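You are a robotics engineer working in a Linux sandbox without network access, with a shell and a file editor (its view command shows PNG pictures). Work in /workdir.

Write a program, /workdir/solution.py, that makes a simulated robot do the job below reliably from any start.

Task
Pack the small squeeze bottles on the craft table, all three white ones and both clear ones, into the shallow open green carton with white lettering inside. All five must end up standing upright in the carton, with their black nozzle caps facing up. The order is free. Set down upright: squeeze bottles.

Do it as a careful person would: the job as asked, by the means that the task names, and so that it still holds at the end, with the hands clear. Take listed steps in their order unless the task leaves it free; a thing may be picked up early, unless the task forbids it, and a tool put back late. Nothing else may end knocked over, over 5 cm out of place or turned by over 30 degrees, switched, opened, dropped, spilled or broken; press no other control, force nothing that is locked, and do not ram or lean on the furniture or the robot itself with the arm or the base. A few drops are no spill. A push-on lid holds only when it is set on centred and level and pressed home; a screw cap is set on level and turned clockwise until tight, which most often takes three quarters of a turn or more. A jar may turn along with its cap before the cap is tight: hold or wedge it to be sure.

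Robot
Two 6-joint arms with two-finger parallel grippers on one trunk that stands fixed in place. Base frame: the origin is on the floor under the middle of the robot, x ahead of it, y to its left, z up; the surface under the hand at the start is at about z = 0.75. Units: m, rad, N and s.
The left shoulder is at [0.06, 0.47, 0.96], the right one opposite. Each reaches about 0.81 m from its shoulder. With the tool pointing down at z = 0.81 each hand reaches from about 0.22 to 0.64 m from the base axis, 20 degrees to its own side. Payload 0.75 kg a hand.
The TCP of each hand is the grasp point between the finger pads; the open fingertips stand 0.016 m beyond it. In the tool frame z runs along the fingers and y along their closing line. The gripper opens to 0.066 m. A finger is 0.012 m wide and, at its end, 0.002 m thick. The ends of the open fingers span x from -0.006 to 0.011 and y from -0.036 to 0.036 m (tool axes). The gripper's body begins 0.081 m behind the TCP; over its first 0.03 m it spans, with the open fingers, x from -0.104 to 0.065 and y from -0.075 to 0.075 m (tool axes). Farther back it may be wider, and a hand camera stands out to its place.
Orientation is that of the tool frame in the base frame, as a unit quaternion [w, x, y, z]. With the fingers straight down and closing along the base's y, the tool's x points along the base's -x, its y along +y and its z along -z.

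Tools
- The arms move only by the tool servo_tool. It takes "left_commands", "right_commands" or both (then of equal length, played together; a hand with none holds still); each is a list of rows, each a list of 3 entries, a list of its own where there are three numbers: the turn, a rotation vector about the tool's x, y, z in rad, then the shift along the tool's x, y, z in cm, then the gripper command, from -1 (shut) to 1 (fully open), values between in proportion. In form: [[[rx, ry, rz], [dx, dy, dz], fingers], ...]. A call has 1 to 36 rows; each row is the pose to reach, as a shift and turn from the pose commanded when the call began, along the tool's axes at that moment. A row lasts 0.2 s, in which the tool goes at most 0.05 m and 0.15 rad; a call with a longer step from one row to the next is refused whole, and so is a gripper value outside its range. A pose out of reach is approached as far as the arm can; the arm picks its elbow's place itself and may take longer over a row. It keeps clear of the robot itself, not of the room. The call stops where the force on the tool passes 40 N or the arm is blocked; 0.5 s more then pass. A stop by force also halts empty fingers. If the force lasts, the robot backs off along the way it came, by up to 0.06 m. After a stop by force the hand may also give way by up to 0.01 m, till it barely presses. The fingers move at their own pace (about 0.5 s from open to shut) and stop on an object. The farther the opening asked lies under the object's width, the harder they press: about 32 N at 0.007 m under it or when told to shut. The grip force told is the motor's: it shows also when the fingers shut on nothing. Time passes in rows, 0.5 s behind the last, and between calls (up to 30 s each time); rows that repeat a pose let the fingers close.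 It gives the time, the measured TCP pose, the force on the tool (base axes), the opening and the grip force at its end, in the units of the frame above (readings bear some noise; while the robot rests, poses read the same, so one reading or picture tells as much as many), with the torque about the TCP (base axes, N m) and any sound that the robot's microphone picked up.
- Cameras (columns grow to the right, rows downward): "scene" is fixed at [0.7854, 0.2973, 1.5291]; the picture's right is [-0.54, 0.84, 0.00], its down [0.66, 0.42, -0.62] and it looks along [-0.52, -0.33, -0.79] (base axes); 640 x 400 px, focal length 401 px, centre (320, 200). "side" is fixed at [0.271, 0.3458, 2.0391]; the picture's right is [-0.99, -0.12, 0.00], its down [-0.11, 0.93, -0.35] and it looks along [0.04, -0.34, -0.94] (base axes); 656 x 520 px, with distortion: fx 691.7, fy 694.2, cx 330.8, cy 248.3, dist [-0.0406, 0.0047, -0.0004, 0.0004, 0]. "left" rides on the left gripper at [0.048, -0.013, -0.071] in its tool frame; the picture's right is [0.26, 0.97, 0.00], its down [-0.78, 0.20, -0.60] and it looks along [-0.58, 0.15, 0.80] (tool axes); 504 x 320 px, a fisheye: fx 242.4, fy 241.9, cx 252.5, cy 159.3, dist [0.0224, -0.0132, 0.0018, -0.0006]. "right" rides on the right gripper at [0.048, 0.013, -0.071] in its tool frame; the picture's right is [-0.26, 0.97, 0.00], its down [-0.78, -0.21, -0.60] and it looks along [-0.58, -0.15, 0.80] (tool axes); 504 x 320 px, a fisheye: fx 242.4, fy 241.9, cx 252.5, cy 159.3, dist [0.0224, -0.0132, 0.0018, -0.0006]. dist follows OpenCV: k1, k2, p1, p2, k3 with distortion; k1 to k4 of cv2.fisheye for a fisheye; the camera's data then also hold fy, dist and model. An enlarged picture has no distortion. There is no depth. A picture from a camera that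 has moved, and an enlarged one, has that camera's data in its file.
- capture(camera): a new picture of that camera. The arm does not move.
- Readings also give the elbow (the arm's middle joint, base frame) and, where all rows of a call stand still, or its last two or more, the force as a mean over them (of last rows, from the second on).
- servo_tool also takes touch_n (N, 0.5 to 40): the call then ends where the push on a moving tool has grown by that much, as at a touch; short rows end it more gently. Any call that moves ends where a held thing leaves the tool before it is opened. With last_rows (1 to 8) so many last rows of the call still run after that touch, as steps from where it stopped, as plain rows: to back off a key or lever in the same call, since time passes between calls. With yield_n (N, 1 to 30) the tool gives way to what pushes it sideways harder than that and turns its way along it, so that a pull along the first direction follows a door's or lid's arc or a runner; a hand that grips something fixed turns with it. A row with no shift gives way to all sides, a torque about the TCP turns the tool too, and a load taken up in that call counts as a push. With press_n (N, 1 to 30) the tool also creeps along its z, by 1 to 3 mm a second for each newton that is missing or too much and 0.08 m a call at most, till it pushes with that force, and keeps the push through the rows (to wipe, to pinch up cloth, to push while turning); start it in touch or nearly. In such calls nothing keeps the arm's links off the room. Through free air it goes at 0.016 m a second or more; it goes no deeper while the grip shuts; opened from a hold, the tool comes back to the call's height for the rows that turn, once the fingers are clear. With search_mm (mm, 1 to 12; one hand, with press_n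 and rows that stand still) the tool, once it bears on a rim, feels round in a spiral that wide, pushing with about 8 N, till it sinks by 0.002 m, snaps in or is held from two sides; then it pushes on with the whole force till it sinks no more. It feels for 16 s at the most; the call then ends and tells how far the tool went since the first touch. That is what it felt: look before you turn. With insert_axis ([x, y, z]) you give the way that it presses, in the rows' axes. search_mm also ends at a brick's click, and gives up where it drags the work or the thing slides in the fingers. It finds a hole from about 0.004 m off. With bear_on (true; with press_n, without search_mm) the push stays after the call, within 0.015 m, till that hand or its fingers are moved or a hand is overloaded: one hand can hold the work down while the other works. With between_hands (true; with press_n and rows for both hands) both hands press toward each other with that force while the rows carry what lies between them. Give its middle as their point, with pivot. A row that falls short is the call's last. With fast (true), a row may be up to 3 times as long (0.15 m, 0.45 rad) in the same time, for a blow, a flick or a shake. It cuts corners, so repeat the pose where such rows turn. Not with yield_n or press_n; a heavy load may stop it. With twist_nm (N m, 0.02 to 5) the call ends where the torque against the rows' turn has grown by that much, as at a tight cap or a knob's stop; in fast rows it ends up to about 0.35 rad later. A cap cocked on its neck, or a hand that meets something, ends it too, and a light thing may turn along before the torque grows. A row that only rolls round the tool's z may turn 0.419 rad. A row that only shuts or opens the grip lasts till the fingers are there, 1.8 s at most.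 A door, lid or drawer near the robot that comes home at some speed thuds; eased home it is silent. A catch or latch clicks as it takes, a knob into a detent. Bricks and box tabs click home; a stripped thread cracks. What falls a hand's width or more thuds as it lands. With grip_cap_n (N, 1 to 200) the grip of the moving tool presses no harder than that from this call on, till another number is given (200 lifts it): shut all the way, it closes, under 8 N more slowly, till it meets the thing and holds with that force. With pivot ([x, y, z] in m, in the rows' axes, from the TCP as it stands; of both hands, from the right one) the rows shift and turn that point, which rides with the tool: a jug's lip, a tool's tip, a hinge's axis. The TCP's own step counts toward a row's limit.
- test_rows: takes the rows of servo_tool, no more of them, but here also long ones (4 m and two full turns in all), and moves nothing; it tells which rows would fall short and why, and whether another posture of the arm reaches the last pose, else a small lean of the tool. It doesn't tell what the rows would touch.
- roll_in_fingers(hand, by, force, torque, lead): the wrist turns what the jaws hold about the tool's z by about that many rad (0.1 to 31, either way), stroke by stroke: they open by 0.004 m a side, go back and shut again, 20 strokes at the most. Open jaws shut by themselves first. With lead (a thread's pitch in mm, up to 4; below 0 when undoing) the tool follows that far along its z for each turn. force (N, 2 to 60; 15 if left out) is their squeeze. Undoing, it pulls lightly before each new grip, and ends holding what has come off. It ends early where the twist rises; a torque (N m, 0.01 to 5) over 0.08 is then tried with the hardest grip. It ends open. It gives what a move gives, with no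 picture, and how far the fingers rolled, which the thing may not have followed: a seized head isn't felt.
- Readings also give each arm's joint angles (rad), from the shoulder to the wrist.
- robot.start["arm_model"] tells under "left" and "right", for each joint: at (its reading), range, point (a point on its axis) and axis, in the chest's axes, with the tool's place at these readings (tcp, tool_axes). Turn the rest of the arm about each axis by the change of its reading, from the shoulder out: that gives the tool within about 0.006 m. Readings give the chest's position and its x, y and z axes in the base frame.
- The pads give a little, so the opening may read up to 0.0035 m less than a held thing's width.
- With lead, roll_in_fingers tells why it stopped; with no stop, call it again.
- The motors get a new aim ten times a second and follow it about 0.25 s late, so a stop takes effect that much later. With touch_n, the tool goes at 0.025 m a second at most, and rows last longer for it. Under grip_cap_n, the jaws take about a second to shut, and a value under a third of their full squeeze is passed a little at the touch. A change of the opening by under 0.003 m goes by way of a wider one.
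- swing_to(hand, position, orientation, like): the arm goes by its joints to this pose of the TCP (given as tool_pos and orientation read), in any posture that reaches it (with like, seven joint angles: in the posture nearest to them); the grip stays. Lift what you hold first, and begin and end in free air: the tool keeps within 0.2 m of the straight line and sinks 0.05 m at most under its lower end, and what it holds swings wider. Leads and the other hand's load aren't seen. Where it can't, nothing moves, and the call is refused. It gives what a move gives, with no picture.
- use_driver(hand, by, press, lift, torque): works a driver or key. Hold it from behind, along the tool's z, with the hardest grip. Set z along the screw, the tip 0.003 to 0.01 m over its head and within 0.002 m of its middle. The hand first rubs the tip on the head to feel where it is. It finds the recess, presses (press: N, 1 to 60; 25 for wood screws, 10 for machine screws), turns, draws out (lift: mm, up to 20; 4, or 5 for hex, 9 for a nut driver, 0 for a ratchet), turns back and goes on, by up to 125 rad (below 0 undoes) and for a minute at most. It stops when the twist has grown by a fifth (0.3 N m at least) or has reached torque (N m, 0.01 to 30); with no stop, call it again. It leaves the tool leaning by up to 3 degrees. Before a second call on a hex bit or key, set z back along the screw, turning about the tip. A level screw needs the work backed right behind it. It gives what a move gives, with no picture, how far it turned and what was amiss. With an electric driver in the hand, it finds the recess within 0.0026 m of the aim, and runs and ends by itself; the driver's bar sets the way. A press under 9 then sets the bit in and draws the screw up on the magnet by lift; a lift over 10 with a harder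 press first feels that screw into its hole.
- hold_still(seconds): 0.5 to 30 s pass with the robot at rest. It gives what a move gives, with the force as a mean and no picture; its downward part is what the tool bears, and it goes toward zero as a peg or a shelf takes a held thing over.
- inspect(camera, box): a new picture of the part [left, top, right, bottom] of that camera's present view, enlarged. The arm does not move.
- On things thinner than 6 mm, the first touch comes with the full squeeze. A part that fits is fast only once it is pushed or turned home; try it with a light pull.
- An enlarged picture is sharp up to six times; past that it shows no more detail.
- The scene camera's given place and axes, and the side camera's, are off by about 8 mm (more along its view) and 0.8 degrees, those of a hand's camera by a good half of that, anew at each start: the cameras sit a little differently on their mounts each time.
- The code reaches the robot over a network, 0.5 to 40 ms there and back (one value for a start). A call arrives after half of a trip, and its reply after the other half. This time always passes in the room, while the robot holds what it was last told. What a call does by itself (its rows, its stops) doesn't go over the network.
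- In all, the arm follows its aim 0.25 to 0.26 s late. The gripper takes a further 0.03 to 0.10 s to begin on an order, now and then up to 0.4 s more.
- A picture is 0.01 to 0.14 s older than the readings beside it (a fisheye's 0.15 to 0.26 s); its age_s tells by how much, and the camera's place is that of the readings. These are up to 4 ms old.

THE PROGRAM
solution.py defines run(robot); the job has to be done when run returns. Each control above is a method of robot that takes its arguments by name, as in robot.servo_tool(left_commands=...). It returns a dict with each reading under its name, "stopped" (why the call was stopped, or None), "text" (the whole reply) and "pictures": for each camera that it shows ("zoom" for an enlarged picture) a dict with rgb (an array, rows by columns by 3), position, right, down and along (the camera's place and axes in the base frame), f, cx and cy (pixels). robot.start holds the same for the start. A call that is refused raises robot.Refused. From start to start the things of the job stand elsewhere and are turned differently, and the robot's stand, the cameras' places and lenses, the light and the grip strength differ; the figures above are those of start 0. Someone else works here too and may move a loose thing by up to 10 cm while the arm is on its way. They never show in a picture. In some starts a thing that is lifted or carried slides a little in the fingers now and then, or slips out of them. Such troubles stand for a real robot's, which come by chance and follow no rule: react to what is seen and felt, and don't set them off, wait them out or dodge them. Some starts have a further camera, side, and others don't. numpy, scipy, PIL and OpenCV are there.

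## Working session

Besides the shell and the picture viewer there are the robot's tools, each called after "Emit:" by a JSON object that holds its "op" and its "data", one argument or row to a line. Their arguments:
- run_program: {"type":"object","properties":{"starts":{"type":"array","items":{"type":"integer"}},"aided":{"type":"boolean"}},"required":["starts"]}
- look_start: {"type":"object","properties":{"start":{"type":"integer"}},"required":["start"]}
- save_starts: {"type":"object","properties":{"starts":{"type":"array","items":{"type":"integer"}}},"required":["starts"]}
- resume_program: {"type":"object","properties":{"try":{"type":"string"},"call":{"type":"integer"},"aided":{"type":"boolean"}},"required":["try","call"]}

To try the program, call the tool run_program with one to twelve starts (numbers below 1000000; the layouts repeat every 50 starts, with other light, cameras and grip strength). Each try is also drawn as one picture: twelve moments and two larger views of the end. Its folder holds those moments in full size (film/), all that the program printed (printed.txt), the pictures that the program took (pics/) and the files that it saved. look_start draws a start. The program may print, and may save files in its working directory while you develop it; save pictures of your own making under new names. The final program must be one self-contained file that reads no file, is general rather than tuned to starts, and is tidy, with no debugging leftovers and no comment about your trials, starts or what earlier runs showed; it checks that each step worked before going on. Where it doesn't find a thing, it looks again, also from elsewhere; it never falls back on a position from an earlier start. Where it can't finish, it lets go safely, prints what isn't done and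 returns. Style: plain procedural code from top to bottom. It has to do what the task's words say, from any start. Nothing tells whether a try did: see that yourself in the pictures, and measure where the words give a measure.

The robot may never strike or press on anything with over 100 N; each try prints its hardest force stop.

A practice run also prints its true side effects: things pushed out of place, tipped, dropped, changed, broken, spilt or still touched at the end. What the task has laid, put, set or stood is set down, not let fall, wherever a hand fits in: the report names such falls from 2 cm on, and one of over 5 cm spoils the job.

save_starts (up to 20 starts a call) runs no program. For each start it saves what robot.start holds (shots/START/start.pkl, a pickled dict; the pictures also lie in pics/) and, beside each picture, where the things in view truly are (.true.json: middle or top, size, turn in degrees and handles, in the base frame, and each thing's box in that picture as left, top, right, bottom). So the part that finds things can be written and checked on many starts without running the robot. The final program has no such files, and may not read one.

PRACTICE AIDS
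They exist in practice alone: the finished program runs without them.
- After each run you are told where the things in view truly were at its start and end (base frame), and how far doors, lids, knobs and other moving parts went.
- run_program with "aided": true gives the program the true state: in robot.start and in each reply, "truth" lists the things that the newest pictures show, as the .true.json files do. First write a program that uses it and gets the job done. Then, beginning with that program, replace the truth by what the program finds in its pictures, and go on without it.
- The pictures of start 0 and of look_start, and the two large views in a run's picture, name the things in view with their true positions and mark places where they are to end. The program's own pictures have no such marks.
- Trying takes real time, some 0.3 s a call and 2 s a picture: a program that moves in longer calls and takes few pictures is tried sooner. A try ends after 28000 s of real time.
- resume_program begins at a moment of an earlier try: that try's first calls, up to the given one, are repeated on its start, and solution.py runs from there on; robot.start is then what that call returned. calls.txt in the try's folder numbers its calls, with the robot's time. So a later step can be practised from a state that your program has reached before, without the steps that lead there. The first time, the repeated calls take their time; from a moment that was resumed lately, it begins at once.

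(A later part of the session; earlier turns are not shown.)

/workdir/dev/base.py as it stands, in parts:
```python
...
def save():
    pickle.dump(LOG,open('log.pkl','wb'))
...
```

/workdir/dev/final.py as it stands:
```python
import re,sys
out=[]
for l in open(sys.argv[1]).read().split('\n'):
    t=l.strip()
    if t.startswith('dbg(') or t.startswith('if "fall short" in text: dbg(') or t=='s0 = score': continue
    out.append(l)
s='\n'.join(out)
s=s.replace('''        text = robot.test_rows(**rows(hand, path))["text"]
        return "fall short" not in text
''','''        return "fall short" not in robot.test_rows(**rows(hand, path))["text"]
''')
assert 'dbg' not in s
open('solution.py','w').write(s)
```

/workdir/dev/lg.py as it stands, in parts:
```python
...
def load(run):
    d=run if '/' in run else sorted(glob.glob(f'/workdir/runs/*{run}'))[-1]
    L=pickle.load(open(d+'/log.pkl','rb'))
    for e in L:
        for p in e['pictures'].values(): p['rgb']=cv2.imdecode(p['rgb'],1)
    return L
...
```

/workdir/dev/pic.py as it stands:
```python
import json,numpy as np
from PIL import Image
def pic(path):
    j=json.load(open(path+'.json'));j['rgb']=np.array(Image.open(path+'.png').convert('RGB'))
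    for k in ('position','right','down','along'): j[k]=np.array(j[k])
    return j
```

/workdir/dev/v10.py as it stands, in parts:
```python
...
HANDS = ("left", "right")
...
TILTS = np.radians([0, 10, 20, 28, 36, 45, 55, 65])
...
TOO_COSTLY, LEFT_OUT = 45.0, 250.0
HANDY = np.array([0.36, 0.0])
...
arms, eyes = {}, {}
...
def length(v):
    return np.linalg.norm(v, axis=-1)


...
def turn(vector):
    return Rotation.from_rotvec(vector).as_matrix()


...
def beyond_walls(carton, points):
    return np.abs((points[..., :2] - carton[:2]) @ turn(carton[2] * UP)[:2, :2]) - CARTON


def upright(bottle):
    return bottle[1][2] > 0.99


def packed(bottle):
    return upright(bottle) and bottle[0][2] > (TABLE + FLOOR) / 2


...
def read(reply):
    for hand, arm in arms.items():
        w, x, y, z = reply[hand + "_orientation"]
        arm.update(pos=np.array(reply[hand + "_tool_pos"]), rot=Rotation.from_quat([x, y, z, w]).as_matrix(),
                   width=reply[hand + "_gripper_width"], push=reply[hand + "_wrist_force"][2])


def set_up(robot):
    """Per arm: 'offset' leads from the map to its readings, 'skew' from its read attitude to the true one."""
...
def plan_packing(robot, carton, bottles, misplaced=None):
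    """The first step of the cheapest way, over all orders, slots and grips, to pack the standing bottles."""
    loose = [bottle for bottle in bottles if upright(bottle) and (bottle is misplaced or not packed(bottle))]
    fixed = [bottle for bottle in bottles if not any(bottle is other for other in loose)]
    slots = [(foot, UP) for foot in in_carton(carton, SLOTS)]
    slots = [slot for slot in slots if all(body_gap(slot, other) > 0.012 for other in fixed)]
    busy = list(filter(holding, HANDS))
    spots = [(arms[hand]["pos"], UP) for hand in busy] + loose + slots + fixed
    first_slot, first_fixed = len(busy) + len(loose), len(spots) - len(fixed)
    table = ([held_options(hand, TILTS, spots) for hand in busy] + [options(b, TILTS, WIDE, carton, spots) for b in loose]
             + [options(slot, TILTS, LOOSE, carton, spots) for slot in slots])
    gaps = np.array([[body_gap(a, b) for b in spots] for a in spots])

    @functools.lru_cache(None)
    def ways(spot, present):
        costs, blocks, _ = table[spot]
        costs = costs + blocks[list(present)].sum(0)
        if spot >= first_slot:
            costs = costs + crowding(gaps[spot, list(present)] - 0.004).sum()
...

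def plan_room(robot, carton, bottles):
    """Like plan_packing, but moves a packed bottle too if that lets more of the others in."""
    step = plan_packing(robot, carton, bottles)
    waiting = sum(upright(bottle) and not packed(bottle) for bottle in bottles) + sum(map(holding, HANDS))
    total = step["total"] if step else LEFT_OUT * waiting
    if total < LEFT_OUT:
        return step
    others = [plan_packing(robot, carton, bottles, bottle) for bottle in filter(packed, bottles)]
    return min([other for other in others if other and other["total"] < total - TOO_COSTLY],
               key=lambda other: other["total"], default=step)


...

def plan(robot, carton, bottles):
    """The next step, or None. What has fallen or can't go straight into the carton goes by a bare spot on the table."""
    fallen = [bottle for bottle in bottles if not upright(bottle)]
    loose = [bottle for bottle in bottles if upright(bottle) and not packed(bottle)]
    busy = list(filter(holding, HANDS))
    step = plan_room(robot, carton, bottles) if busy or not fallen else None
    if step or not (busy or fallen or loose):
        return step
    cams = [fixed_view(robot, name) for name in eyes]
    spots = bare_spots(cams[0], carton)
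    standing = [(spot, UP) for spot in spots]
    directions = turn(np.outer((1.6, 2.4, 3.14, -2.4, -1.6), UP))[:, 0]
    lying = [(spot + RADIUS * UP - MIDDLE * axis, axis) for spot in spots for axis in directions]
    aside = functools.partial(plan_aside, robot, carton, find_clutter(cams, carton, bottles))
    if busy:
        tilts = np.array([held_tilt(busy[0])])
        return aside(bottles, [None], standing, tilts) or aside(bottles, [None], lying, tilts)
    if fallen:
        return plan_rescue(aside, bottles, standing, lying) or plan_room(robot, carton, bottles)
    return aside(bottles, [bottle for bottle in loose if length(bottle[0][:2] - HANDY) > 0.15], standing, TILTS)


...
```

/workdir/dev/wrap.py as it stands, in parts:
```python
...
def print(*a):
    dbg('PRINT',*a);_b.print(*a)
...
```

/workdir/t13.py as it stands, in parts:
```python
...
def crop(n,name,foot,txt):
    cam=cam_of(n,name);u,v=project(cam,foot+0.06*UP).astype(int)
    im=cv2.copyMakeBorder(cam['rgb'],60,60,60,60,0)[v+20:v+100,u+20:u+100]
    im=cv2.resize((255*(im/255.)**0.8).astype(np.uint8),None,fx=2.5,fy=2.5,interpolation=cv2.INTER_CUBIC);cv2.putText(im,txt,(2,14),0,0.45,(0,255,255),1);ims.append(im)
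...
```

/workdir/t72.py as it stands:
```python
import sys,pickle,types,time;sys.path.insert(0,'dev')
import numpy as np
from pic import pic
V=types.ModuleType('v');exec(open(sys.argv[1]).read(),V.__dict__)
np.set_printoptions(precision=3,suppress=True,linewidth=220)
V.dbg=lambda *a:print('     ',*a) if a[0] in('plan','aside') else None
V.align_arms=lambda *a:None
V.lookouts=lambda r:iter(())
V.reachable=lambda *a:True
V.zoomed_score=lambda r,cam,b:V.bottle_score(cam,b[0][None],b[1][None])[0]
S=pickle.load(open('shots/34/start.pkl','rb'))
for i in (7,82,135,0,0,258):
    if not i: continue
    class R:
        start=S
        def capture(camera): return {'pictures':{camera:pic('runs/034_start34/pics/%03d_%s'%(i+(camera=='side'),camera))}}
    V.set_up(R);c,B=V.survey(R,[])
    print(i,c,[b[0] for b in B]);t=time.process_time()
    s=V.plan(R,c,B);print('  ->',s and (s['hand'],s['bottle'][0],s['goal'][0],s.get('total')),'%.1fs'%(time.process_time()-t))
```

```bash
cd /workdir; cp dev/v10.py dev/v11.py; python - <<'E'
s=open('dev/v11.py').read()
def rep(a,b):
    global s
    assert s.count(a)==1,(a,s.count(a))
    s=s.replace(a,b)
rep('''def plan_room(robot, carton, bottles):
    """Like plan_packing, but moves a packed bottle too if that lets more of the others in."""
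    step = plan_packing(robot, carton, bottles)
    waiting = sum(upright(bottle) and not packed(bottle) for bottle in bottles) + sum(map(holding, HANDS))
    total = step["total"] if step else LEFT_OUT * waiting
    if total < LEFT_OUT:
''','''def total_cost(step, bottles):
    """What the packing that begins with this step costs. Without a step, all that waits is left out."""
    waiting = sum(upright(bottle) and not packed(bottle) for bottle in bottles) + sum(map(holding, HANDS))
    return step["total"] if step else LEFT_OUT * waiting


def plan_room(robot, carton, bottles):
    """Like plan_packing, but moves a packed bottle too if that lets more of the others in."""
    step = plan_packing(robot, carton, bottles)
    total = total_cost(step, bottles)
    if total < LEFT_OUT:
''')
rep('''def plan(robot, carton, bottles):''','''def plan_relay(robot, carton, aside, bottles, standing, total):
    """Brings a bottle that would be left out nearer, before the others take up the room that it needs."""
    for bottle in sorted(itertools.filterfalse(packed, bottles), key=lambda bottle: -length(bottle[0][:2] - HANDY)):
        step = aside(bottles, [bottle], standing, TILTS)
        if step:
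            after = [step["goal"] if other is bottle else other for other in bottles]
            if total_cost(plan_room(robot, carton, after), after) < total - LEFT_OUT / 2:
                return step
    return None


def plan(robot, carton, bottles):''')
rep('''    loose = [bottle for bottle in bottles if upright(bottle) and not packed(bottle)]
    busy = list(filter(holding, HANDS))
    step = plan_room(robot, carton, bottles) if busy or not fallen else None
    if step or not (busy or fallen or loose):
        return step
''','''    busy = list(filter(holding, HANDS))
    step = plan_room(robot, carton, bottles) if busy or not fallen else None
    if (step and busy) or not (fallen or total_cost(step, bottles) >= LEFT_OUT):
        return step
''')
rep('''    return aside(bottles, [bottle for bottle in loose if length(bottle[0][:2] - HANDY) > 0.15], standing, TILTS)
''','''    return plan_relay(robot, carton, aside, bottles, standing, total_cost(step, bottles)) or step
''')
open('dev/v11.py','w').write(s)
E
sed -i 's/(7,82,135,0,0,258)/(7,82,135,287)/' t72.py; python t72.py dev/v11.py | cut -c1-200
cat > t73.py <<'E'
# planner-only rollouts on random layouts
import sys,pickle,types,time;sys.path.insert(0,'dev')
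import numpy as np
V=types.ModuleType('v');exec(open(sys.argv[1]).read(),V.__dict__)
np.set_printoptions(precision=3,suppress=True,linewidth=220)
V.dbg=lambda *a:None;V.reachable=lambda *a:True
class R: start=pickle.load(open('shots/34/start.pkl','rb'))
V.set_up(R);V.fixed_view=lambda r,n:None;V.find_clutter=lambda *a:None
V.plain=lambda cam,spots,reach:np.ones(len(spots),bool)
def layout(seed):
    g=np.random.default_rng(seed)
    c=np.array([g.uniform(0.55,0.67),g.uniform(-0.15,0.15),g.uniform(0,np.pi)])
    if seed==0: return np.array([0.642,-0.128,1.735]),[(np.r_[p,0.75],V.UP) for p in ([0.364,0.12],[0.336,-0.089],[0.514,0.212],[0.467,-0.317],[0.314,-0.232])]
    B=[]
    while len(B)<5:
        s=1 if len(B)<2 else -1
        p=np.array([g.uniform(0.28,0.6),s*g.uniform(0.03,0.35),0.75])
        if V.beyond_walls(c,p).max()>0.045 and all(V.length(p-b[0])>0.06 for b in B): B.append((p,V.UP))
    return c,B
a,b=map(int,sys.argv[2:4])
for seed in range(a,b):
    c,B=layout(seed);g=np.random.default_rng(seed+999);t=time.process_time();log=''
    for arm in V.arms.values(): arm['offset']=g.normal(0,[0.008,0.008,0.002]);arm['skew']=V.turn(g.normal(0,0.02,3))
    for n in range(14):
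        s=V.plan(R,c,B)
        if not s: break
        B=[(s['goal'][0]+g.normal(0,[0.004,0.004,0]),V.UP) if x is s['bottle'] else x for x in B]
        log+=(s['hand'][0].upper() if V.packed(s['goal']) else s['hand'][0])+("'" if V.packed(s['bottle']) else '')
    print(seed,c,sum(map(V.packed,B)),log,'%.0fs'%(time.process_time()-t),flush=True)
E
(timeout 400 python t73.py dev/v10.py 0 40 > o1.txt 2>&1 & timeout 400 python t73.py dev/v11.py 0 40 > o2.txt 2>&1; wait); paste o1.txt <(cut -d']' -f2 o2.txt)
```

```text
7 [ 0.642 -0.128  1.735] [array([0.364, 0.12 , 0.75 ]), array([ 0.336, -0.089,  0.75 ]), array([0.514, 0.212, 0.75 ]), array([ 0.467, -0.317,  0.75 ]), array([ 0.314, -0.232,  0.75 ])]
      plan 264.3282211135857 right [0.365 0.122 0.807 1.357 0.    0.785] [ 0.687 -0.19   0.832  0.42   0.     0.785]
      aside 1.3875784201556267 right (0.05, 0.06) [ 0.467 -0.317  0.75   0.     0.     1.   ] take [ 0.469 -0.318  0.808 -0.425  0.     0.349] goal [0.38 0.   0.75 0.   0.   1.  ] put [ 0.711 -0.     
      plan 264.18338637641966 right [ 0.339 -0.09   0.807 -0.104  0.     0.785] [ 0.599 -0.064  0.832  0.907  0.     0.785]
      aside 0.7300287734111631 left (0.05, 0.06) [0.514 0.212 0.75  0.    0.    1.   ] take [0.517 0.212 0.808 0.007 0.    0.349] goal [0.38 0.   0.75 0.   0.   1.  ] put [-0.973  0.     0.349]
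      plan 19.305083327180185 right [ 0.366  0.121  0.807  0.571 -0.     0.96 ] [ 0.672 -0.1    0.831  0.283  0.     0.96 ]
  -> ('left', array([0.514, 0.212, 0.75 ]), array([0.38, 0.  , 0.75]), None) 5.2s
82 [ 0.641 -0.128  1.731] [array([ 0.336, -0.089,  0.75 ]), array([0.514, 0.212, 0.75 ]), array([ 0.467, -0.317,  0.75 ]), array([ 0.599, -0.065,  0.774]), array([ 0.314, -0.232,  0.75 ])]
      plan 260.0675169830089 right [ 0.316 -0.232  0.808 -0.294  0.     0.785] [ 0.683 -0.167  0.832  0.452  0.     0.785]
      plan 263.7443664435537 right [ 0.601 -0.064  0.831  0.383  0.     0.785] [ 0.683 -0.167  0.832  0.452  0.     0.785]
      aside 1.3868469104388017 right (0.05, 0.06) [ 0.467 -0.317  0.75   0.     0.     1.   ] take [ 0.469 -0.318  0.808 -0.425  0.     0.349] goal [0.38 0.   0.75 0.   0.   1.  ] put [ 0.711 -0.     
      plan 259.8655700177942 right [ 0.316 -0.232  0.808 -0.294  0.     0.785] [ 0.683 -0.167  0.832  0.452  0.     0.785]
      plan 263.542419478339 right [ 0.601 -0.064  0.831  0.383  0.     0.785] [ 0.683 -0.167  0.832  0.452  0.     0.785]
      aside 0.7300282848565747 left (0.05, 0.06) [0.514 0.212 0.75  0.    0.    1.   ] take [0.517 0.212 0.808 0.006 0.    0.349] goal [0.38 0.   0.75 0.   0.   1.  ] put [-0.973  0.     0.349]
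      plan 17.131989230888106 right [ 0.314 -0.23   0.807  1.8    0.     0.96 ] [ 0.675 -0.122  0.831  0.776 -0.     0.96 ]
  -> ('left', array([0.514, 0.212, 0.75 ]), array([0.38, 0.  , 0.75]), None) 4.9s
135 [ 0.642 -0.128  1.731] [array([ 0.336, -0.089,  0.75 ]), array([0.514, 0.212, 0.75 ]), array([ 0.467, -0.317,  0.75 ]), array([ 0.599, -0.065,  0.774]), array([ 0.686, -0.191,  0.774])]
      plan 255.57016773020774 right [ 0.336 -0.087  0.808  1.728  0.     0.628] [ 0.611 -0.132  0.832  0.812  0.     0.628]
      plan 259.22090406220866 right [ 0.601 -0.064  0.831  0.383  0.     0.785] [ 0.6   -0.065  0.832  0.383  0.     0.785]
      plan 260.8140418559365 right [ 0.688 -0.191  0.831  0.419  0.     0.785] [ 0.683 -0.167  0.832  0.452  0.     0.785]
      aside 1.3853425725922492 right (0.05, 0.06) [ 0.467 -0.317  0.75   0.     0.     1.   ] take [ 0.469 -0.318  0.808 -0.425  0.     0.349] goal [0.38 0.   0.75 0.   0.   1.  ] put [ 0.711 -0.     
      plan 255.36839140819484 right [ 0.336 -0.087  0.808  1.728  0.     0.628] [ 0.611 -0.132  0.832  0.812  0.     0.628]
      plan 259.01912774019576 right [ 0.601 -0.064  0.831  0.383  0.     0.785] [ 0.6   -0.065  0.832  0.383  0.     0.785]
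      plan 260.6122655339236 right [ 0.688 -0.191  0.831  0.419  0.     0.785] [ 0.683 -0.167  0.832  0.452  0.     0.785]
      aside 0.7300260155793343 left (0.05, 0.06) [0.514 0.212 0.75  0.    0.    1.   ] take [0.517 0.212 0.808 0.007 0.    0.349] goal [0.38 0.   0.75 0.   0.   1.  ] put [-0.973  0.     0.349]
      plan 255.36839140819484 right [ 0.336 -0.087  0.808  1.728  0.     0.628] [ 0.611 -0.132  0.832  0.812  0.     0.628]
      plan 14.748046154849831 right [ 0.601 -0.065  0.831  0.121 -0.     0.96 ] [ 0.672 -0.1    0.831  0.283  0.     0.96 ]
      plan 17.214285882264416 right [ 0.687 -0.19   0.831  0.942  0.     0.96 ] [ 0.675 -0.122  0.831  0.776 -0.     0.96 ]
  -> ('left', array([0.514, 0.212, 0.75 ]), array([0.38, 0.  , 0.75]), None) 4.5s
287 [ 0.642 -0.128  1.734] [array([ 0.384, -0.005,  0.75 ]), array([ 0.599, -0.065,  0.774]), array([ 0.687, -0.192,  0.774]), array([ 0.624, -0.203,  0.774]), array([ 0.613, -0.133,  0.774])]
      plan 266.67975615727954 right [ 0.6   -0.065  0.83   0.12  -0.     1.134] [ 0.599 -0.065  0.83   0.121 -0.     1.134]
      plan 253.6382362788532 right [ 0.625 -0.201  0.832  0.965  0.     0.628] [ 0.622 -0.199  0.832  0.971  0.     0.628]
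      aside 1.311974465111932 left (0.05, 0.06) [ 0.384 -0.005  0.75   0.     0.     1.   ] take [ 0.385 -0.007  0.808 -0.972  0.     0.349] goal [0.43 0.06 0.75 0.   0.   1.  ] put [-1.36   0.     0.
      plan 262.4612368688152 right [ 0.6   -0.065  0.83  -0.141  0.     1.134] [ 0.599 -0.065  0.83  -0.14   0.     1.134]
      plan 253.6382362788532 right [ 0.625 -0.201  0.832  0.965  0.     0.628] [ 0.622 -0.199  0.832  0.971  0.     0.628]
  -> None 1.8s
0 [ 0.642 -0.128  1.735] 4 RRRRl 7s	 5 lRRRRR 8s
1 [0.611 0.135 0.453] 5 LLRL'RL 4s	 5 rLLRLL 8s
2 [ 0.581 -0.06   2.558] 5 RLRRR 3s	 5 RLRRR 3s
3 [ 0.56  -0.079  2.517] 5 RRRLR 3s	 5 RRRLR 3s
4 [0.663 0.003 3.067] 3 LLRrr 6s	 3 LLR 23s
5 [0.647 0.092 1.619] 5 LRLLL 1s	 5 LRLLL 1s
6 [ 0.615 -0.047  1.159] 5 RLLRR 2s	 5 RLLRR 2s
7 [0.625 0.119 2.437] 4 LLLLr 6s	 5 rLLLLL 7s
8 [0.589 0.146 1.001] 5 LLLRrL'L 6s	 5 rLLLLR 9s
9 [ 0.654 -0.064  1.895] 4 RRLRl 5s	 5 lRRLRR 6s
10 [ 0.665 -0.088  2.603] 4 LRRRl 5s	 4 LRRR 30s
11 [ 0.565 -0.     1.89 ] 5 LLRLR 3s	 5 LLRLR 3s
12 [0.58  0.134 0.595] 5 LLLRL 3s	 5 LLLRL 3s
13 [0.654 0.107 2.548] 4 LLLrL'Lr 8s	 5 rrLLLLL 11s
14 [ 0.65  -0.042  2.208] 5 LRLRR 1s	 5 LRLRR 1s
15 [0.633 0.095 1.082] 4 LLLRr 6s	 5 rLLLLR 5s
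16 [ 0.618 -0.021  0.296] 5 RLRRL 1s	 5 RLRRL 2s
17 [ 0.651 -0.102  1.752] 5 RRLRR 2s	 5 RRLRR 2s
18 [0.598 0.065 0.882] 5 LLLRR 2s	 5 LLLRR 2s
19 [0.6   0.128 0.86 ] 5 LLLRR 2s	 5 LLLRR 2s
20 [ 0.584 -0.012  0.382] 5 LRLRR 3s	 5 LRLRR 3s
21 [0.644 0.032 2.23 ] 3 LLLrr 7s	 3 LLL 24s
22 [ 0.594 -0.09   0.278] 5 RRLRL 3s	 5 RRLRL 3s
23 [0.633 0.042 0.404] 5 LLRRL 2s	 5 LLRRL 11s
24 [ 0.59  -0.028  1.806] 5 LRLRR 3s	 5 LRLRR 2s
25 [ 0.569 -0.15   0.68 ] 5 RRRRlR 9s	 5 lRRRRR 8s
26 [ 0.609 -0.08   0.212] 5 RRRLL 2s	 5 RRRLL 2s
27 [ 0.634 -0.056  0.381] 5 RRLRR 1s	 5 RRLRR 1s
28 [0.652 0.115 2.406] 3 LLrL'Lrr 10s	 5 rrrLLLLL 13s
29 [0.556 0.002 1.631] 5 LLLRR 2s	 5 LLLRR 3s
30 [ 0.578 -0.021  0.29 ] 5 LRLRR 3s	 5 LRLRR 3s
31 [ 0.658 -0.13   2.113] 5 RRRRlR'R 5s	 5 lRRRRR 10s
32 [0.569 0.022 1.185] 5 LRLLR 3s	 5 LRLLR 3s
33 [0.603 0.021 2.853] 5 LLRLL 3s	 5 LLRLL 3s
34 [0.55  0.112 0.763] 5 LLLRR 3s	 5 LLLRR 3s
35 [ 0.591 -0.012  2.937] 5 RRLLR 3s	 5 RRLLR 3s
36 [ 0.572 -0.031  2.808] 5 LRRLR 3s	 5 LRRLR 3s
37 [0.634 0.049 0.217] 5 LLLRL 1s	 5 LLLRL 2s
38 [ 0.608 -0.075  2.263] 5 RLRRL 2s	 5 RLRRL 2s
39 [0.61  0.012 0.427] 5 LRLRL 2s	 5 LRLRL 2s
```

```bash
cd /workdir; python - <<'E'
s=open('dev/v11.py').read()
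a='''    if (step and busy) or not (fallen or total_cost(step, bottles) >= LEFT_OUT):
        return step
'''
b='''    total = total_cost(step, bottles)
    if (step and busy) or (total < LEFT_OUT and not fallen):
        return step
'''
assert s.count(a)==1
s=s.replace(a,b).replace('standing, total_cost(step, bottles)) or step','standing, total) or step')
open('dev/v11.py','w').write(s)
E
cat > t74.py <<'E'
import sys,resource,runpy
sys.argv=['t73.py','dev/v11.py']+sys.argv[1:];runpy.run_path('t73.py');print('max MB',resource.getrusage(resource.RUSAGE_SELF).ru_maxrss//1024)
E
(python t74.py 0 3 & python t74.py 10 11; wait); python dev/final.py dev/v11.py; cp solution.py dev/final_v11.py; diff dev/final_v10.py solution.py; awk 'length>124' solution.py; python -c "import solution"
```

```text
0 [ 0.642 -0.128  1.735] 5 lRRRRR 11s
1 [0.611 0.135 0.453] 5 rLLRLL 10s
2 [ 0.581 -0.06   2.558] 5 RLRRR 4s
max MB 190
10 [ 0.665 -0.088  2.603] 4 LRRR 37s
max MB 173
809a810,815
> def total_cost(step, bottles):
>     """What the packing that begins with this step costs. Without a step, all that waits is left out."""
>     waiting = sum(upright(bottle) and not packed(bottle) for bottle in bottles) + sum(map(holding, HANDS))
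>     return step["total"] if step else LEFT_OUT * waiting
> 
> 
813,814c819
<     waiting = sum(upright(bottle) and not packed(bottle) for bottle in bottles) + sum(map(holding, HANDS))
<     total = step["total"] if step else LEFT_OUT * waiting
---
>     total = total_cost(step, bottles)
867a873,883
> def plan_relay(robot, carton, aside, bottles, standing, total):
>     """Brings a bottle that would be left out nearer, before the others take up the room that it needs."""
>     for bottle in sorted(itertools.filterfalse(packed, bottles), key=lambda bottle: -length(bottle[0][:2] - HANDY)):
>         step = aside(bottles, [bottle], standing, TILTS)
>         if step:
>             after = [step["goal"] if other is bottle else other for other in bottles]
>             if total_cost(plan_room(robot, carton, after), after) < total - LEFT_OUT / 2:
>                 return step
>     return None
> 
> 
871d886
<     loose = [bottle for bottle in bottles if upright(bottle) and not packed(bottle)]
874c889,890
<     if step or not (busy or fallen or loose):
---
>     total = total_cost(step, bottles)
>     if (step and busy) or (total < LEFT_OUT and not fallen):
887c903
<     return aside(bottles, [bottle for bottle in loose if length(bottle[0][:2] - HANDY) > 0.15], standing, TILTS)
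---
>     return plan_relay(robot, carton, aside, bottles, standing, total) or step
```

Emit:
{"op": "run_program", "data": {
  "starts": [44,45,46,47,48,49,84,1089,2023,3036]
}}

```text
start 44: the program ran to its end; ended at 355 s after 260 calls; force stops 0; side effects: none; picture: runs/036_start44/film.png
truly, at the start (base frame, m): white squeeze bottle middle [0.42, -0.257, 0.794], turned -137.0 degrees; green paint carton middle [0.572, -0.088, 0.768], turned -177.0 degrees; clear squeeze bottle middle [0.439, 0.251, 0.794], turned -58.0 degrees; white squeeze bottle middle [0.329, -0.15, 0.794], turned 129.0 degrees; white squeeze bottle middle [0.256, 0.099, 0.794], turned 116.0 degrees; clear squeeze bottle middle [0.296, -0.04, 0.794], turned 3.0 degrees; nozzle cap middle [0.42, -0.257, 0.85], turned -137.0 degrees; nozzle cap middle [0.256, 0.099, 0.85], turned 116.0 degrees; nozzle cap middle [0.329, -0.15, 0.85], turned 129.0 degrees; nozzle cap middle [0.296, -0.04, 0.85], turned 3.0 degrees; nozzle cap middle [0.439, 0.251, 0.85], turned -58.0 degrees; spare palette middle [0.555, -0.315, 0.756], turned 180.0 degrees; dial middle [0.5, -0.47, 0.798], turned to 0.0 degrees (shut 0.0, open 355.0); kitchen timer middle [0.5, -0.47, 0.767], turned -90.0 degrees; bottle cap middle [0.673, -0.464, 0.945], turned 170.0 degrees; green soda bottle middle [0.673, -0.464, 0.849], turned 170.0 degrees
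truly, at the end (base frame, m): white squeeze bottle middle [0.596, -0.054, 0.818], turned -83.0 degrees; green paint carton middle [0.573, -0.088, 0.768], turned -177.0 degrees; clear squeeze bottle middle [0.504, -0.068, 0.818], turned -18.0 degrees; white squeeze bottle middle [0.645, -0.114, 0.818], turned 156.0 degrees; white squeeze bottle middle [0.576, -0.118, 0.818], turned 49.0 degrees; clear squeeze bottle middle [0.51, -0.122, 0.818], turned -50.0 degrees; stoneware jar middle [0.505, -0.62, 0.802], turned 180.0 degrees
truly, parts that move: dial turns from 0 (shut) to 355 (open) degrees: 0 at the start, 0 to 0 on the way, 0 at the end
All 5 bottles stand upright in the carton.

start 45: the program ran to its end; ended at 499 s after 345 calls; force stops 0; side effects: none; picture: runs/036_start45/film.png
truly, at the start (base frame, m): white squeeze bottle middle [0.559, -0.179, 0.794], turned 74.0 degrees; green paint carton middle [0.461, -0.012, 0.768], turned 97.0 degrees; clear squeeze bottle middle [0.35, 0.143, 0.794], turned -159.0 degrees; white squeeze bottle middle [0.322, -0.286, 0.794], turned -155.0 degrees; white squeeze bottle middle [0.257, 0.086, 0.794], turned -169.0 degrees; clear squeeze bottle middle [0.336, -0.035, 0.794], turned 152.0 degrees; nozzle cap middle [0.322, -0.286, 0.85], turned -155.0 degrees; nozzle cap middle [0.35, 0.143, 0.85], turned -159.0 degrees; nozzle cap middle [0.257, 0.086, 0.85], turned -169.0 degrees; nozzle cap middle [0.336, -0.035, 0.85], turned 152.0 degrees; nozzle cap middle [0.559, -0.179, 0.85], turned 74.0 degrees; spare palette middle [0.505, -0.315, 0.756], turned 180.0 degrees; dial middle [0.45, -0.47, 0.798], turned to 0.0 degrees (shut 0.0, open 355.0); work card middle [0.48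, 0.27, 0.75], turned -90.0 degrees; kitchen timer middle [0.45, -0.47, 0.767], turned -90.0 degrees; bottle cap middle [0.623, -0.464, 0.945], turned 170.0 degrees
truly, at the end (base frame, m): white squeeze bottle middle [0.504, -0.075, 0.818], turned 134.0 degrees; green paint carton middle [0.461, -0.012, 0.768], turned 97.0 degrees; clear squeeze bottle middle [0.42, 0.049, 0.818], turned -161.0 degrees; white squeeze bottle middle [0.463, -0.008, 0.818], turned -78.0 degrees; white squeeze bottle middle [0.441, -0.079, 0.818], turned -139.0 degrees; clear squeeze bottle middle [0.488, 0.052, 0.818], turned 170.0 degrees; stoneware jar middle [0.455, -0.62, 0.802], turned 180.0 degrees; dial middle [0.45, -0.47, 0.798], turned to 0.0 degrees (shut 0.0, open 355.0); hair dryer plug middle [0.475, 0.5, 0.802], turned 0.0 degrees; kitchen timer middle [0.45, -0.47, 0.767], turned -90.0 degrees; mug lid middle [0.583, -0.626, 0.88], turned 180.0 degrees
truly, parts that move: dial turns from 0 (shut) to 355 (open) degrees: 0 at the start, 0 to 0 on the way, 0 at the end; dryer fan turns from 0 (shut) to 360 (open) degrees: -0.1 at the start, -0.1 to -0.1 on the way, -0.1 at the end
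All 5 bottles stand upright in the carton.

start 46: the program ran to its end; ended at 366 s after 272 calls; force stops 0; side effects: none; picture: runs/036_start46/film.png
truly, at the start (base frame, m): white squeeze bottle middle [0.369, -0.24, 0.794], turned -152.0 degrees; green paint carton middle [0.475, -0.026, 0.768], turned -75.0 degrees; clear squeeze bottle middle [0.415, 0.204, 0.794], turned 118.0 degrees; white squeeze bottle middle [0.303, -0.209, 0.794], turned -22.0 degrees; white squeeze bottle middle [0.232, 0.178, 0.794], turned -148.0 degrees; clear squeeze bottle middle [0.28, -0.008, 0.794], turned -134.0 degrees; nozzle cap middle [0.28, -0.008, 0.85], turned -134.0 degrees; nozzle cap middle [0.232, 0.178, 0.85], turned -148.0 degrees; nozzle cap middle [0.303, -0.209, 0.85], turned -22.0 degrees; nozzle cap middle [0.369, -0.24, 0.85], turned -152.0 degrees; nozzle cap middle [0.415, 0.204, 0.85], turned 118.0 degrees; work card middle [0.53, 0.27, 0.75], turned -90.0 degrees
truly, at the end (base frame, m): white squeeze bottle middle [0.445, -0.032, 0.818], turned 169.0 degrees; green paint carton middle [0.476, -0.026, 0.768], turned -75.0 degrees; clear squeeze bottle middle [0.429, 0.023, 0.818], turned 58.0 degrees; white squeeze bottle middle [0.521, -0.06, 0.818], turned 19.0 degrees; white squeeze bottle middle [0.496, 0.021, 0.818], turned -39.0 degrees; clear squeeze bottle middle [0.463, -0.097, 0.818], turned -110.0 degrees; stoneware jar middle [0.505, -0.62, 0.802], turned 180.0 degrees
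truly, parts that move: dial turns from 0 (shut) to 355 (open) degrees: 0 at the start, 0 to 0 on the way, 0 at the end
All 5 bottles stand upright in the carton.

start 47: the program ran to its end; ended at 345 s after 267 calls; force stops 0; side effects: none; picture: runs/036_start47/film.png
truly, at the start (base frame, m): white squeeze bottle middle [0.506, -0.085, 0.794], turned 147.0 degrees; green paint carton middle [0.451, 0.106, 0.768], turned -11.0 degrees; clear squeeze bottle middle [0.353, 0.357, 0.794], turned 124.0 degrees; white squeeze bottle middle [0.35, -0.128, 0.794], turned 162.0 degrees; white squeeze bottle middle [0.271, 0.442, 0.794], turned 41.0 degrees; clear squeeze bottle middle [0.246, 0.048, 0.794], turned 22.0 degrees; stoneware jar middle [0.455, -0.52, 0.802], turned 180.0 degrees; mug lid middle [0.583, -0.526, 0.88], turned 180.0 degrees; nozzle cap middle [0.353, 0.357, 0.85], turned 124.0 degrees; white travel mug middle [0.583, -0.526, 0.813], turned 180.0 degrees; nozzle cap middle [0.271, 0.442, 0.85], turned 41.0 degrees; small painted cloth middle [0.535, -0.762, 0.751], its own corners [[0.675, -0.705, 0.75], [0.429, -0.653, 0.751], [0.395, -0.819, 0.75], [0.64, -0.871, 0.75]], 100% lying open; bottle cap middle [0.673, -0.573, 0.959], turned 168.0 degrees; dial middle [0.45, -0.37, 0.798], turned to 0.0 degrees (shut 0.0, open 355.0); cranberry soda bottle middle [0.673, -0.573, 0.856], turned 168.0 degrees; kitchen timer middle [0.45, -0.37, 0.767], turned -90.0 degrees
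truly, at the end (base frame, m): white squeeze bottle middle [0.381, 0.087, 0.818], turned -162.0 degrees; green paint carton middle [0.452, 0.105, 0.768], turned -11.0 degrees; clear squeeze bottle middle [0.398, 0.148, 0.818], turned 160.0 degrees; white squeeze bottle middle [0.524, 0.056, 0.818], turned -161.0 degrees; white squeeze bottle middle [0.462, 0.136, 0.818], turned -53.0 degrees; clear squeeze bottle middle [0.529, 0.122, 0.818], turned 96.0 degrees; hair dryer plug middle [0.475, 0.6, 0.802], turned 0.0 degrees; used round brush middle [0.209, -1.001, 0.841], turned -180.0 degrees; used flat brush middle [0.205, -1.01, 0.846], turned 180.0 degrees; stoneware jar middle [0.455, -0.52, 0.802], turned 180.0 degrees; used filbert brush middle [0.212, -1.019, 0.836], turned 180.0 degrees; brown brush pot middle [0.23, -1.01, 0.802], turned 180.0 degrees
truly, parts that move: dial turns from 0 (shut) to 355 (open) degrees: 0 at the start, 0 to 0 on the way, 0 at the end; dryer switch slides from 0 (shut) to 12 (open) mm: -0 at the start, -0 to -0 on the way, -0 at the end
All 5 bottles stand upright in the carton.

start 48: the program ran to its end; ended at 399 s after 308 calls; force stops 0; side effects: none; picture: runs/036_start48/film.png
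truly, at the start (base frame, m): white squeeze bottle middle [0.419, -0.17, 0.794], turned -141.0 degrees; green paint carton middle [0.593, -0.022, 0.768], turned 127.0 degrees; clear squeeze bottle middle [0.417, 0.316, 0.794], turned 11.0 degrees; white squeeze bottle middle [0.337, -0.25, 0.794], turned 35.0 degrees; white squeeze bottle middle [0.486, 0.294, 0.794], turned -140.0 degrees; clear squeeze bottle middle [0.282, -0.082, 0.794], turned -48.0 degrees; nozzle cap middle [0.282, -0.082, 0.85], turned -48.0 degrees; nozzle cap middle [0.419, -0.17, 0.85], turned -141.0 degrees; nozzle cap middle [0.337, -0.25, 0.85], turned 35.0 degrees; nozzle cap middle [0.417, 0.316, 0.85], turned 11.0 degrees; nozzle cap middle [0.486, 0.294, 0.85], turned -140.0 degrees; work card middle [0.58, 0.32, 0.75], turned -90.0 degrees; spare palette middle [0.605, -0.265, 0.756], turned 180.0 degrees; rubber stamp middle [0.69, 0.3, 0.786], turned -90.0 degrees; dial middle [0.55, -0.42, 0.798], turned to 0.0 degrees (shut 0.0, open 355.0); kitchen timer middle [0.55, -0.42, 0.767], turned -90.0 degrees
truly, at the end (base frame, m): white squeeze bottle middle [0.566, -0.035, 0.818], turned 147.0 degrees; green paint carton middle [0.594, -0.022, 0.768], turned 127.0 degrees; clear squeeze bottle middle [0.62, -0.004, 0.818], turned -68.0 degrees; white squeeze bottle middle [0.634, -0.082, 0.818], turned -55.0 degrees; white squeeze bottle middle [0.581, 0.049, 0.818], turned 157.0 degrees; clear squeeze bottle middle [0.53, 0.011, 0.818], turned 51.0 degrees
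truly, parts that move: dial turns from 0 (shut) to 355 (open) degrees: 0 at the start, 0 to 0 on the way, 0 at the end; dryer switch slides from 0 (shut) to 12 (open) mm: -0 at the start, -0 to -0 on the way, -0 at the end; dryer fan turns from 0 (shut) to 360 (open) degrees: -0.1 at the start, -0.1 to -0.1 on the way, -0.1 at the end
All 5 bottles stand upright in the carton.

start 49: the program ran to its end; ended at 360 s after 255 calls; force stops 0; side effects: none; picture: runs/036_start49/film.png
truly, at the start (base frame, m): white squeeze bottle middle [0.423, -0.176, 0.794], turned 23.0 degrees; green paint carton middle [0.381, 0.078, 0.768], turned 155.0 degrees; clear squeeze bottle middle [0.418, 0.363, 0.794], turned -95.0 degrees; white squeeze bottle middle [0.4, -0.241, 0.794], turned 124.0 degrees; white squeeze bottle middle [0.339, 0.259, 0.794], turned -62.0 degrees; clear squeeze bottle middle [0.237, -0.151, 0.794], turned -103.0 degrees; nozzle cap middle [0.423, -0.176, 0.85], turned 23.0 degrees; nozzle cap middle [0.339, 0.259, 0.85], turned -62.0 degrees; nozzle cap middle [0.4, -0.241, 0.85], turned 124.0 degrees; nozzle cap middle [0.418, 0.363, 0.85], turned -95.0 degrees; nozzle cap middle [0.237, -0.151, 0.85], turned -103.0 degrees; work card middle [0.53, 0.32, 0.75], turned -90.0 degrees; spare palette middle [0.555, -0.265, 0.756], turned 180.0 degrees; rubber stamp middle [0.64, 0.3, 0.786], turned -90.0 degrees; dial middle [0.5, -0.42, 0.798], turned to 0.0 degrees (shut 0.0, open 355.0); kitchen timer middle [0.5, -0.42, 0.767], turned -90.0 degrees
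truly, at the end (base frame, m): white squeeze bottle middle [0.372, 0.055, 0.818], turned 60.0 degrees; green paint carton middle [0.381, 0.078, 0.768], turned 155.0 degrees; clear squeeze bottle middle [0.355, 0.126, 0.818], turned -114.0 degrees; white squeeze bottle middle [0.432, 0.02, 0.818], turned 96.0 degrees; white squeeze bottle middle [0.418, 0.097, 0.818], turned -56.0 degrees; clear squeeze bottle middle [0.309, 0.079, 0.818], turned 139.0 degrees; stoneware jar middle [0.505, -0.57, 0.802], turned 180.0 degrees; used round brush middle [0.259, -1.051, 0.841], turned -180.0 degrees
truly, parts that move: dial turns from 0 (shut) to 355 (open) degrees: 0 at the start, 0 to 0 on the way, 0 at the end; dryer switch slides from 0 (shut) to 12 (open) mm: -0 at the start, -0 to -0 on the way, -0 at the end; dryer fan turns from 0 (shut) to 360 (open) degrees: -0.1 at the start, -0.1 to -0.1 on the way, -0.1 at the end
All 5 bottles stand upright in the carton.

start 84: the program ran to its end; ended at 424 s after 305 calls; force stops 0; side effects: none; picture: runs/036_start84/film.png
truly, at the start (base frame, m): white squeeze bottle middle [0.47, -0.322, 0.794], turned 30.0 degrees; green paint carton middle [0.648, -0.131, 0.768], turned 100.0 degrees; clear squeeze bottle middle [0.367, 0.123, 0.794], turned -112.0 degrees; white squeeze bottle middle [0.317, -0.235, 0.794], turned -9.0 degrees; white squeeze bottle middle [0.517, 0.215, 0.794], turned 81.0 degrees; clear squeeze bottle middle [0.339, -0.089, 0.794], turned 40.0 degrees; nozzle cap middle [0.367, 0.123, 0.85], turned -112.0 degrees; nozzle cap middle [0.317, -0.235, 0.85], turned -9.0 degrees; nozzle cap middle [0.47, -0.322, 0.85], turned 30.0 degrees; nozzle cap middle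 [0.339, -0.089, 0.85], turned 40.0 degrees; nozzle cap middle [0.517, 0.215, 0.85], turned 81.0 degrees; work card middle [0.58, 0.22, 0.75], turned -90.0 degrees; spare palette middle [0.605, -0.365, 0.756], turned 180.0 degrees; dial middle [0.55, -0.52, 0.798], turned to 0.0 degrees (shut 0.0, open 355.0); kitchen timer middle [0.55, -0.52, 0.767], turned -90.0 degrees; rubber stamp middle [0.69, 0.2, 0.786], turned -90.0 degrees
truly, at the end (base frame, m): white squeeze bottle middle [0.673, -0.099, 0.818], turned -16.0 degrees; green paint carton middle [0.648, -0.131, 0.768], turned 100.0 degrees; clear squeeze bottle middle [0.618, -0.134, 0.818], turned -145.0 degrees; white squeeze bottle middle [0.628, -0.202, 0.818], turned -55.0 degrees; white squeeze bottle middle [0.602, -0.069, 0.818], turned 57.0 degrees; clear squeeze bottle middle [0.693, -0.19, 0.818], turned 55.0 degrees
truly, parts that move: dial turns from 0 (shut) to 355 (open) degrees: 0 at the start, 0 to 0 on the way, 0 at the end; dryer switch slides from 0 (shut) to 12 (open) mm: -0 at the start, -0 to -0 on the way, -0 at the end; dryer fan turns from 0 (shut) to 360 (open) degrees: -0.1 at the start, -0.1 to -0.1 on the way, -0.1 at the end
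All 5 bottles stand upright in the carton.

start 1089: the program ran to its end; ended at 391 s after 275 calls; force stops 0; side effects: none; picture: runs/036_start1089/film.png
truly, at the start (base frame, m): white squeeze bottle middle [0.32, -0.155, 0.794], turned 62.0 degrees; green paint carton middle [0.424, 0.039, 0.768], turned 77.0 degrees; clear squeeze bottle middle [0.279, 0.193, 0.794], turned -151.0 degrees; white squeeze bottle middle [0.313, -0.222, 0.794], turned 33.0 degrees; white squeeze bottle middle [0.258, 0.36, 0.794], turned 74.0 degrees; clear squeeze bottle middle [0.238, -0.03, 0.794], turned -58.0 degrees; nozzle cap middle [0.32, -0.155, 0.85], turned 62.0 degrees; nozzle cap middle [0.238, -0.03, 0.85], turned -58.0 degrees; nozzle cap middle [0.279, 0.193, 0.85], turned -151.0 degrees; nozzle cap middle [0.313, -0.222, 0.85], turned 33.0 degrees; nozzle cap middle [0.258, 0.36, 0.85], turned 74.0 degrees; work card middle [0.43, 0.32, 0.75], turned -90.0 degrees; spare palette middle [0.455, -0.265, 0.756], turned 180.0 degrees; rubber stamp middle [0.54, 0.3, 0.786], turned -90.0 degrees; blue ink pad middle [0.582, 0.195, 0.756], turned -90.0 degrees; hair dryer cord middle [0.504, 0.44, 0.769]
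truly, at the end (base frame, m): white squeeze bottle middle [0.38, -0.015, 0.818], turned 42.0 degrees; green paint carton middle [0.424, 0.039, 0.768], turned 77.0 degrees; clear squeeze bottle middle [0.411, 0.112, 0.818], turned 173.0 degrees; white squeeze bottle middle [0.451, -0.011, 0.818], turned -10.0 degrees; white squeeze bottle middle [0.464, 0.052, 0.818], turned -7.0 degrees; clear squeeze bottle middle [0.394, 0.045, 0.818], turned 49.0 degrees; stoneware jar middle [0.405, -0.57, 0.802], turned -180.0 degrees; hair dryer plug middle [0.425, 0.55, 0.802], turned 0.0 degrees; mug lid middle [0.533, -0.576, 0.88], turned -180.0 degrees; dial middle [0.4, -0.42, 0.798], turned to 0.0 degrees (shut 0.0, open 355.0); used round brush middle [0.16, -1.051, 0.841], turned -180.0 degrees
truly, parts that move: dial turns from 0 (shut) to 355 (open) degrees: 0 at the start, 0 to 0 on the way, 0 at the end; dryer fan turns from 0 (shut) to 360 (open) degrees: -0.1 at the start, -0.1 to -0.1 on the way, -0.1 at the end; dryer switch slides from 0 (shut) to 12 (open) mm: -0 at the start, -0 to -0 on the way, -0 at the end
All 5 bottles stand upright in the carton.

start 2023: the program ran to its end; ended at 379 s after 272 calls; force stops 0; side effects: none; picture: runs/036_start2023/film.png
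truly, at the start (base frame, m): white squeeze bottle middle [0.594, -0.19, 0.794], turned -57.0 degrees; green paint carton middle [0.568, -0.009, 0.768], turned -68.0 degrees; clear squeeze bottle middle [0.445, 0.249, 0.794], turned -126.0 degrees; white squeeze bottle middle [0.362, -0.26, 0.794], turned 40.0 degrees; white squeeze bottle middle [0.368, 0.129, 0.794], turned 87.0 degrees; clear squeeze bottle middle [0.351, -0.135, 0.794], turned -139.0 degrees; nozzle cap middle [0.368, 0.129, 0.85], turned 87.0 degrees; nozzle cap middle [0.351, -0.135, 0.85], turned -139.0 degrees; nozzle cap middle [0.445, 0.249, 0.85], turned -126.0 degrees; nozzle cap middle [0.362, -0.26, 0.85], turned 40.0 degrees; nozzle cap middle [0.594, -0.19, 0.85], turned -57.0 degrees; work card middle [0.63, 0.27, 0.75], turned -90.0 degrees
truly, at the end (base frame, m): white squeeze bottle middle [0.565, -0.082, 0.818], turned -47.0 degrees; green paint carton middle [0.569, -0.009, 0.768], turned -68.0 degrees; clear squeeze bottle middle [0.521, 0.039, 0.818], turned -171.0 degrees; white squeeze bottle middle [0.611, -0.039, 0.818], turned -46.0 degrees; white squeeze bottle middle [0.575, 0.065, 0.818], turned 48.0 degrees; clear squeeze bottle middle [0.538, -0.023, 0.818], turned 141.0 degrees
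truly, parts that move: dial turns from 0 (shut) to 355 (open) degrees: 0 at the start, 0 to 0 on the way, 0 at the end; dryer fan turns from 0 (shut) to 360 (open) degrees: -0.1 at the start, -0.1 to -0.1 on the way, -0.1 at the end
All 5 bottles stand upright in the carton.

start 3036: the program ran to its end; ended at 341 s after 254 calls; force stops 0; side effects: none; picture: runs/036_start3036/film.png
truly, at the start (base frame, m): white squeeze bottle middle [0.644, -0.215, 0.794], turned -144.0 degrees; green paint carton middle [0.553, -0.056, 0.768], turned 95.0 degrees; clear squeeze bottle middle [0.471, 0.185, 0.794], turned -166.0 degrees; white squeeze bottle middle [0.277, -0.248, 0.794], turned -111.0 degrees; white squeeze bottle middle [0.419, 0.093, 0.794], turned -35.0 degrees; clear squeeze bottle middle [0.319, -0.102, 0.794], turned -37.0 degrees; nozzle cap middle [0.419, 0.093, 0.85], turned -35.0 degrees; nozzle cap middle [0.277, -0.248, 0.85], turned -111.0 degrees; nozzle cap middle [0.471, 0.185, 0.85], turned -166.0 degrees; nozzle cap middle [0.319, -0.102, 0.85], turned -37.0 degrees; nozzle cap middle [0.644, -0.215, 0.85], turned -144.0 degrees; spare palette middle [0.605, -0.365, 0.756], turned 180.0 degrees; dial middle [0.55, -0.52, 0.798], turned to 0.0 degrees (shut 0.0, open 355.0); kitchen timer middle [0.55, -0.52, 0.767], turned -90.0 degrees; bottle cap middle [0.723, -0.514, 0.945], turned 170.0 degrees; work card middle [0.58, 0.22, 0.75], turned -90.0 degrees
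truly, at the end (base frame, m): white squeeze bottle middle [0.594, -0.121, 0.818], turned -134.0 degrees; green paint carton middle [0.554, -0.056, 0.768], turned 95.0 degrees; clear squeeze bottle middle [0.516, 0.007, 0.818], turned 136.0 degrees; white squeeze bottle middle [0.523, -0.058, 0.818], turned -57.0 degrees; white squeeze bottle middle [0.587, -0.053, 0.818], turned -54.0 degrees; clear squeeze bottle middle [0.526, -0.129, 0.818], turned -13.0 degrees
truly, parts that move: dial turns from 0 (shut) to 355 (open) degrees: 0 at the start, 0 to 0 on the way, 0 at the end; dryer switch slides from 0 (shut) to 12 (open) mm: -0 at the start, -0 to -0 on the way, -0 at the end
All 5 bottles stand upright in the carton.
```

```bash
cd /workdir; cmp solution.py runs/036_start44/solution.py && echo same file; python - <<'E'
import numpy as np,glob,re
from PIL import Image,ImageDraw
D={44:((.573,-.088,-177),[(.596,-.054),(.504,-.068),(.645,-.114),(.576,-.118),(.51,-.122)]),
45:((.461,-.012,97),[(.504,-.075),(.42,.049),(.463,-.008),(.441,-.079),(.488,.052)]),
46:((.476,-.026,-75),[(.445,-.032),(.429,.023),(.521,-.06),(.496,.021),(.463,-.097)]),
47:((.452,.105,-11),[(.381,.087),(.398,.148),(.524,.056),(.462,.136),(.529,.122)]),
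48:((.594,-.022,127),[(.566,-.035),(.62,-.004),(.634,-.082),(.581,.049),(.53,.011)]),
49:((.381,.078,155),[(.372,.055),(.355,.126),(.432,.02),(.418,.097),(.309,.079)]),
84:((.648,-.131,100),[(.673,-.099),(.618,-.134),(.628,-.202),(.602,-.069),(.693,-.19)]),
1089:((.424,.039,77),[(.38,-.015),(.411,.112),(.451,-.011),(.464,.052),(.394,.045)]),
2023:((.569,-.009,-68),[(.565,-.082),(.521,.039),(.611,-.039),(.575,.065),(.538,-.023)]),
3036:((.554,-.056,95),[(.594,-.121),(.516,.007),(.523,-.058),(.587,-.053),(.526,-.129)])}
ims=[]
for k,((x,y,a),B) in D.items():
    a=np.radians(a);L=(np.array(B)-[x,y])@np.array([[np.cos(a),-np.sin(a)],[np.sin(a),np.cos(a)]])
    d=f'runs/036_start{k}'
    side=sorted(int(p[-12:-9]) for p in glob.glob(d+'/pics/*_side.png'));sc={int(p[-13:-10]) for p in glob.glob(d+'/pics/*_scene.png')}
    T=[l.split()[1] for l in open(d+'/calls.txt') if 'test_rows' in l]
    print(k,'least gap to outer wall %.0f mm'%(1e3*(np.array([.109,.0735])-abs(L)-.018).min()),'plans at',sorted({int(float(t)//10*10) for t in T}))
    im=Image.open(d+'/film.png').convert('RGB').crop((0,600,640,1000)).resize((512,320));ImageDraw.Draw(im).text((4,4),str(k),fill='white');ims.append(np.array(im))
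ims+=[ims[0]*0]*2
Image.fromarray(np.vstack([np.hstack(ims[i:i+3]) for i in range(0,12,3)])).save('m.png')
E
for s in 45 48; do ls runs/036_start$s/pics | grep png | sed 's/.png//' | tr '\n' ' '; echo; done
```

```text
same file
44 least gap to outer wall 20 mm plans at [50, 120, 180, 240, 290]
45 least gap to outer wall 20 mm plans at [40, 100, 160, 240, 300, 360, 420]
46 least gap to outer wall 21 mm plans at [40, 110, 180, 240, 300]
47 least gap to outer wall 11 mm plans at [40, 100, 160, 220, 280]
48 least gap to outer wall 19 mm plans at [40, 100, 160, 220, 280, 340]
49 least gap to outer wall 20 mm plans at [50, 110, 180, 240, 290]
84 least gap to outer wall 21 mm plans at [40, 50, 100, 170, 230, 290, 360]
1089 least gap to outer wall 18 mm plans at [50, 120, 190, 260, 320]
2023 least gap to outer wall 22 mm plans at [50, 110, 180, 250, 310]
3036 least gap to outer wall 21 mm plans at [40, 100, 160, 220, 280]
000_left 000_right 000_scene 000_side 007_scene 008_side 014_left 025_right 035_scene 037_left 043_left 046_left 050_left 055_left 060_left 062_scene 064_scene 066_left 067_scene 068_side 091_scene 092_side 098_scene 100_right 104_right 108_right 111_right 118_scene 119_side 120_scene 121_side 127_scene 129_left 133_left 136_left 140_left 144_left 148_left 150_scene 152_scene 154_left 171_scene 172_side 178_scene 180_right 184_right 187_right 190_right 195_right 198_right 200_scene 202_scene 204_right 205_scene 225_scene 226_side 227_zoom 232_scene 234_right 237_right 240_right 243_right 247_right 252_right 254_scene 256_scene 258_right 259_scene 274_scene 275_side 276_zoom 281_scene 283_left 286_left 289_left 293_left 297_left 300_left 303_scene 305_scene 307_left 308_scene 309_side 323_scene 324_side 325_zoom 330_scene 332_right 336_right 339_right 342_right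 346_right 349_right 352_scene 354_scene 356_right 357_scene 375_scene 376_side 377_zoom 
000_left 000_right 000_scene 000_side 007_scene 008_side 014_left 025_right 037_scene 039_left 043_left 046_left 049_left 054_left 058_left 060_scene 062_scene 064_left 065_scene 066_side 083_scene 084_side 096_scene 098_right 103_right 106_right 109_right 114_right 118_right 120_scene 122_scene 124_right 125_scene 126_side 141_scene 142_side 150_scene 152_left 156_left 159_left 163_left 167_left 172_left 174_scene 176_scene 178_left 179_scene 193_scene 194_side 199_scene 201_right 205_right 208_right 211_right 216_right 219_right 221_scene 223_scene 225_right 226_scene 242_scene 243_side 248_scene 250_left 254_left 257_left 261_left 266_left 269_left 271_scene 273_scene 275_left 276_scene 291_scene 292_side 297_scene 299_left 302_left 305_left 308_left 312_left 317_left 319_scene 321_scene 323_left 324_scene 337_scene 338_side 
```

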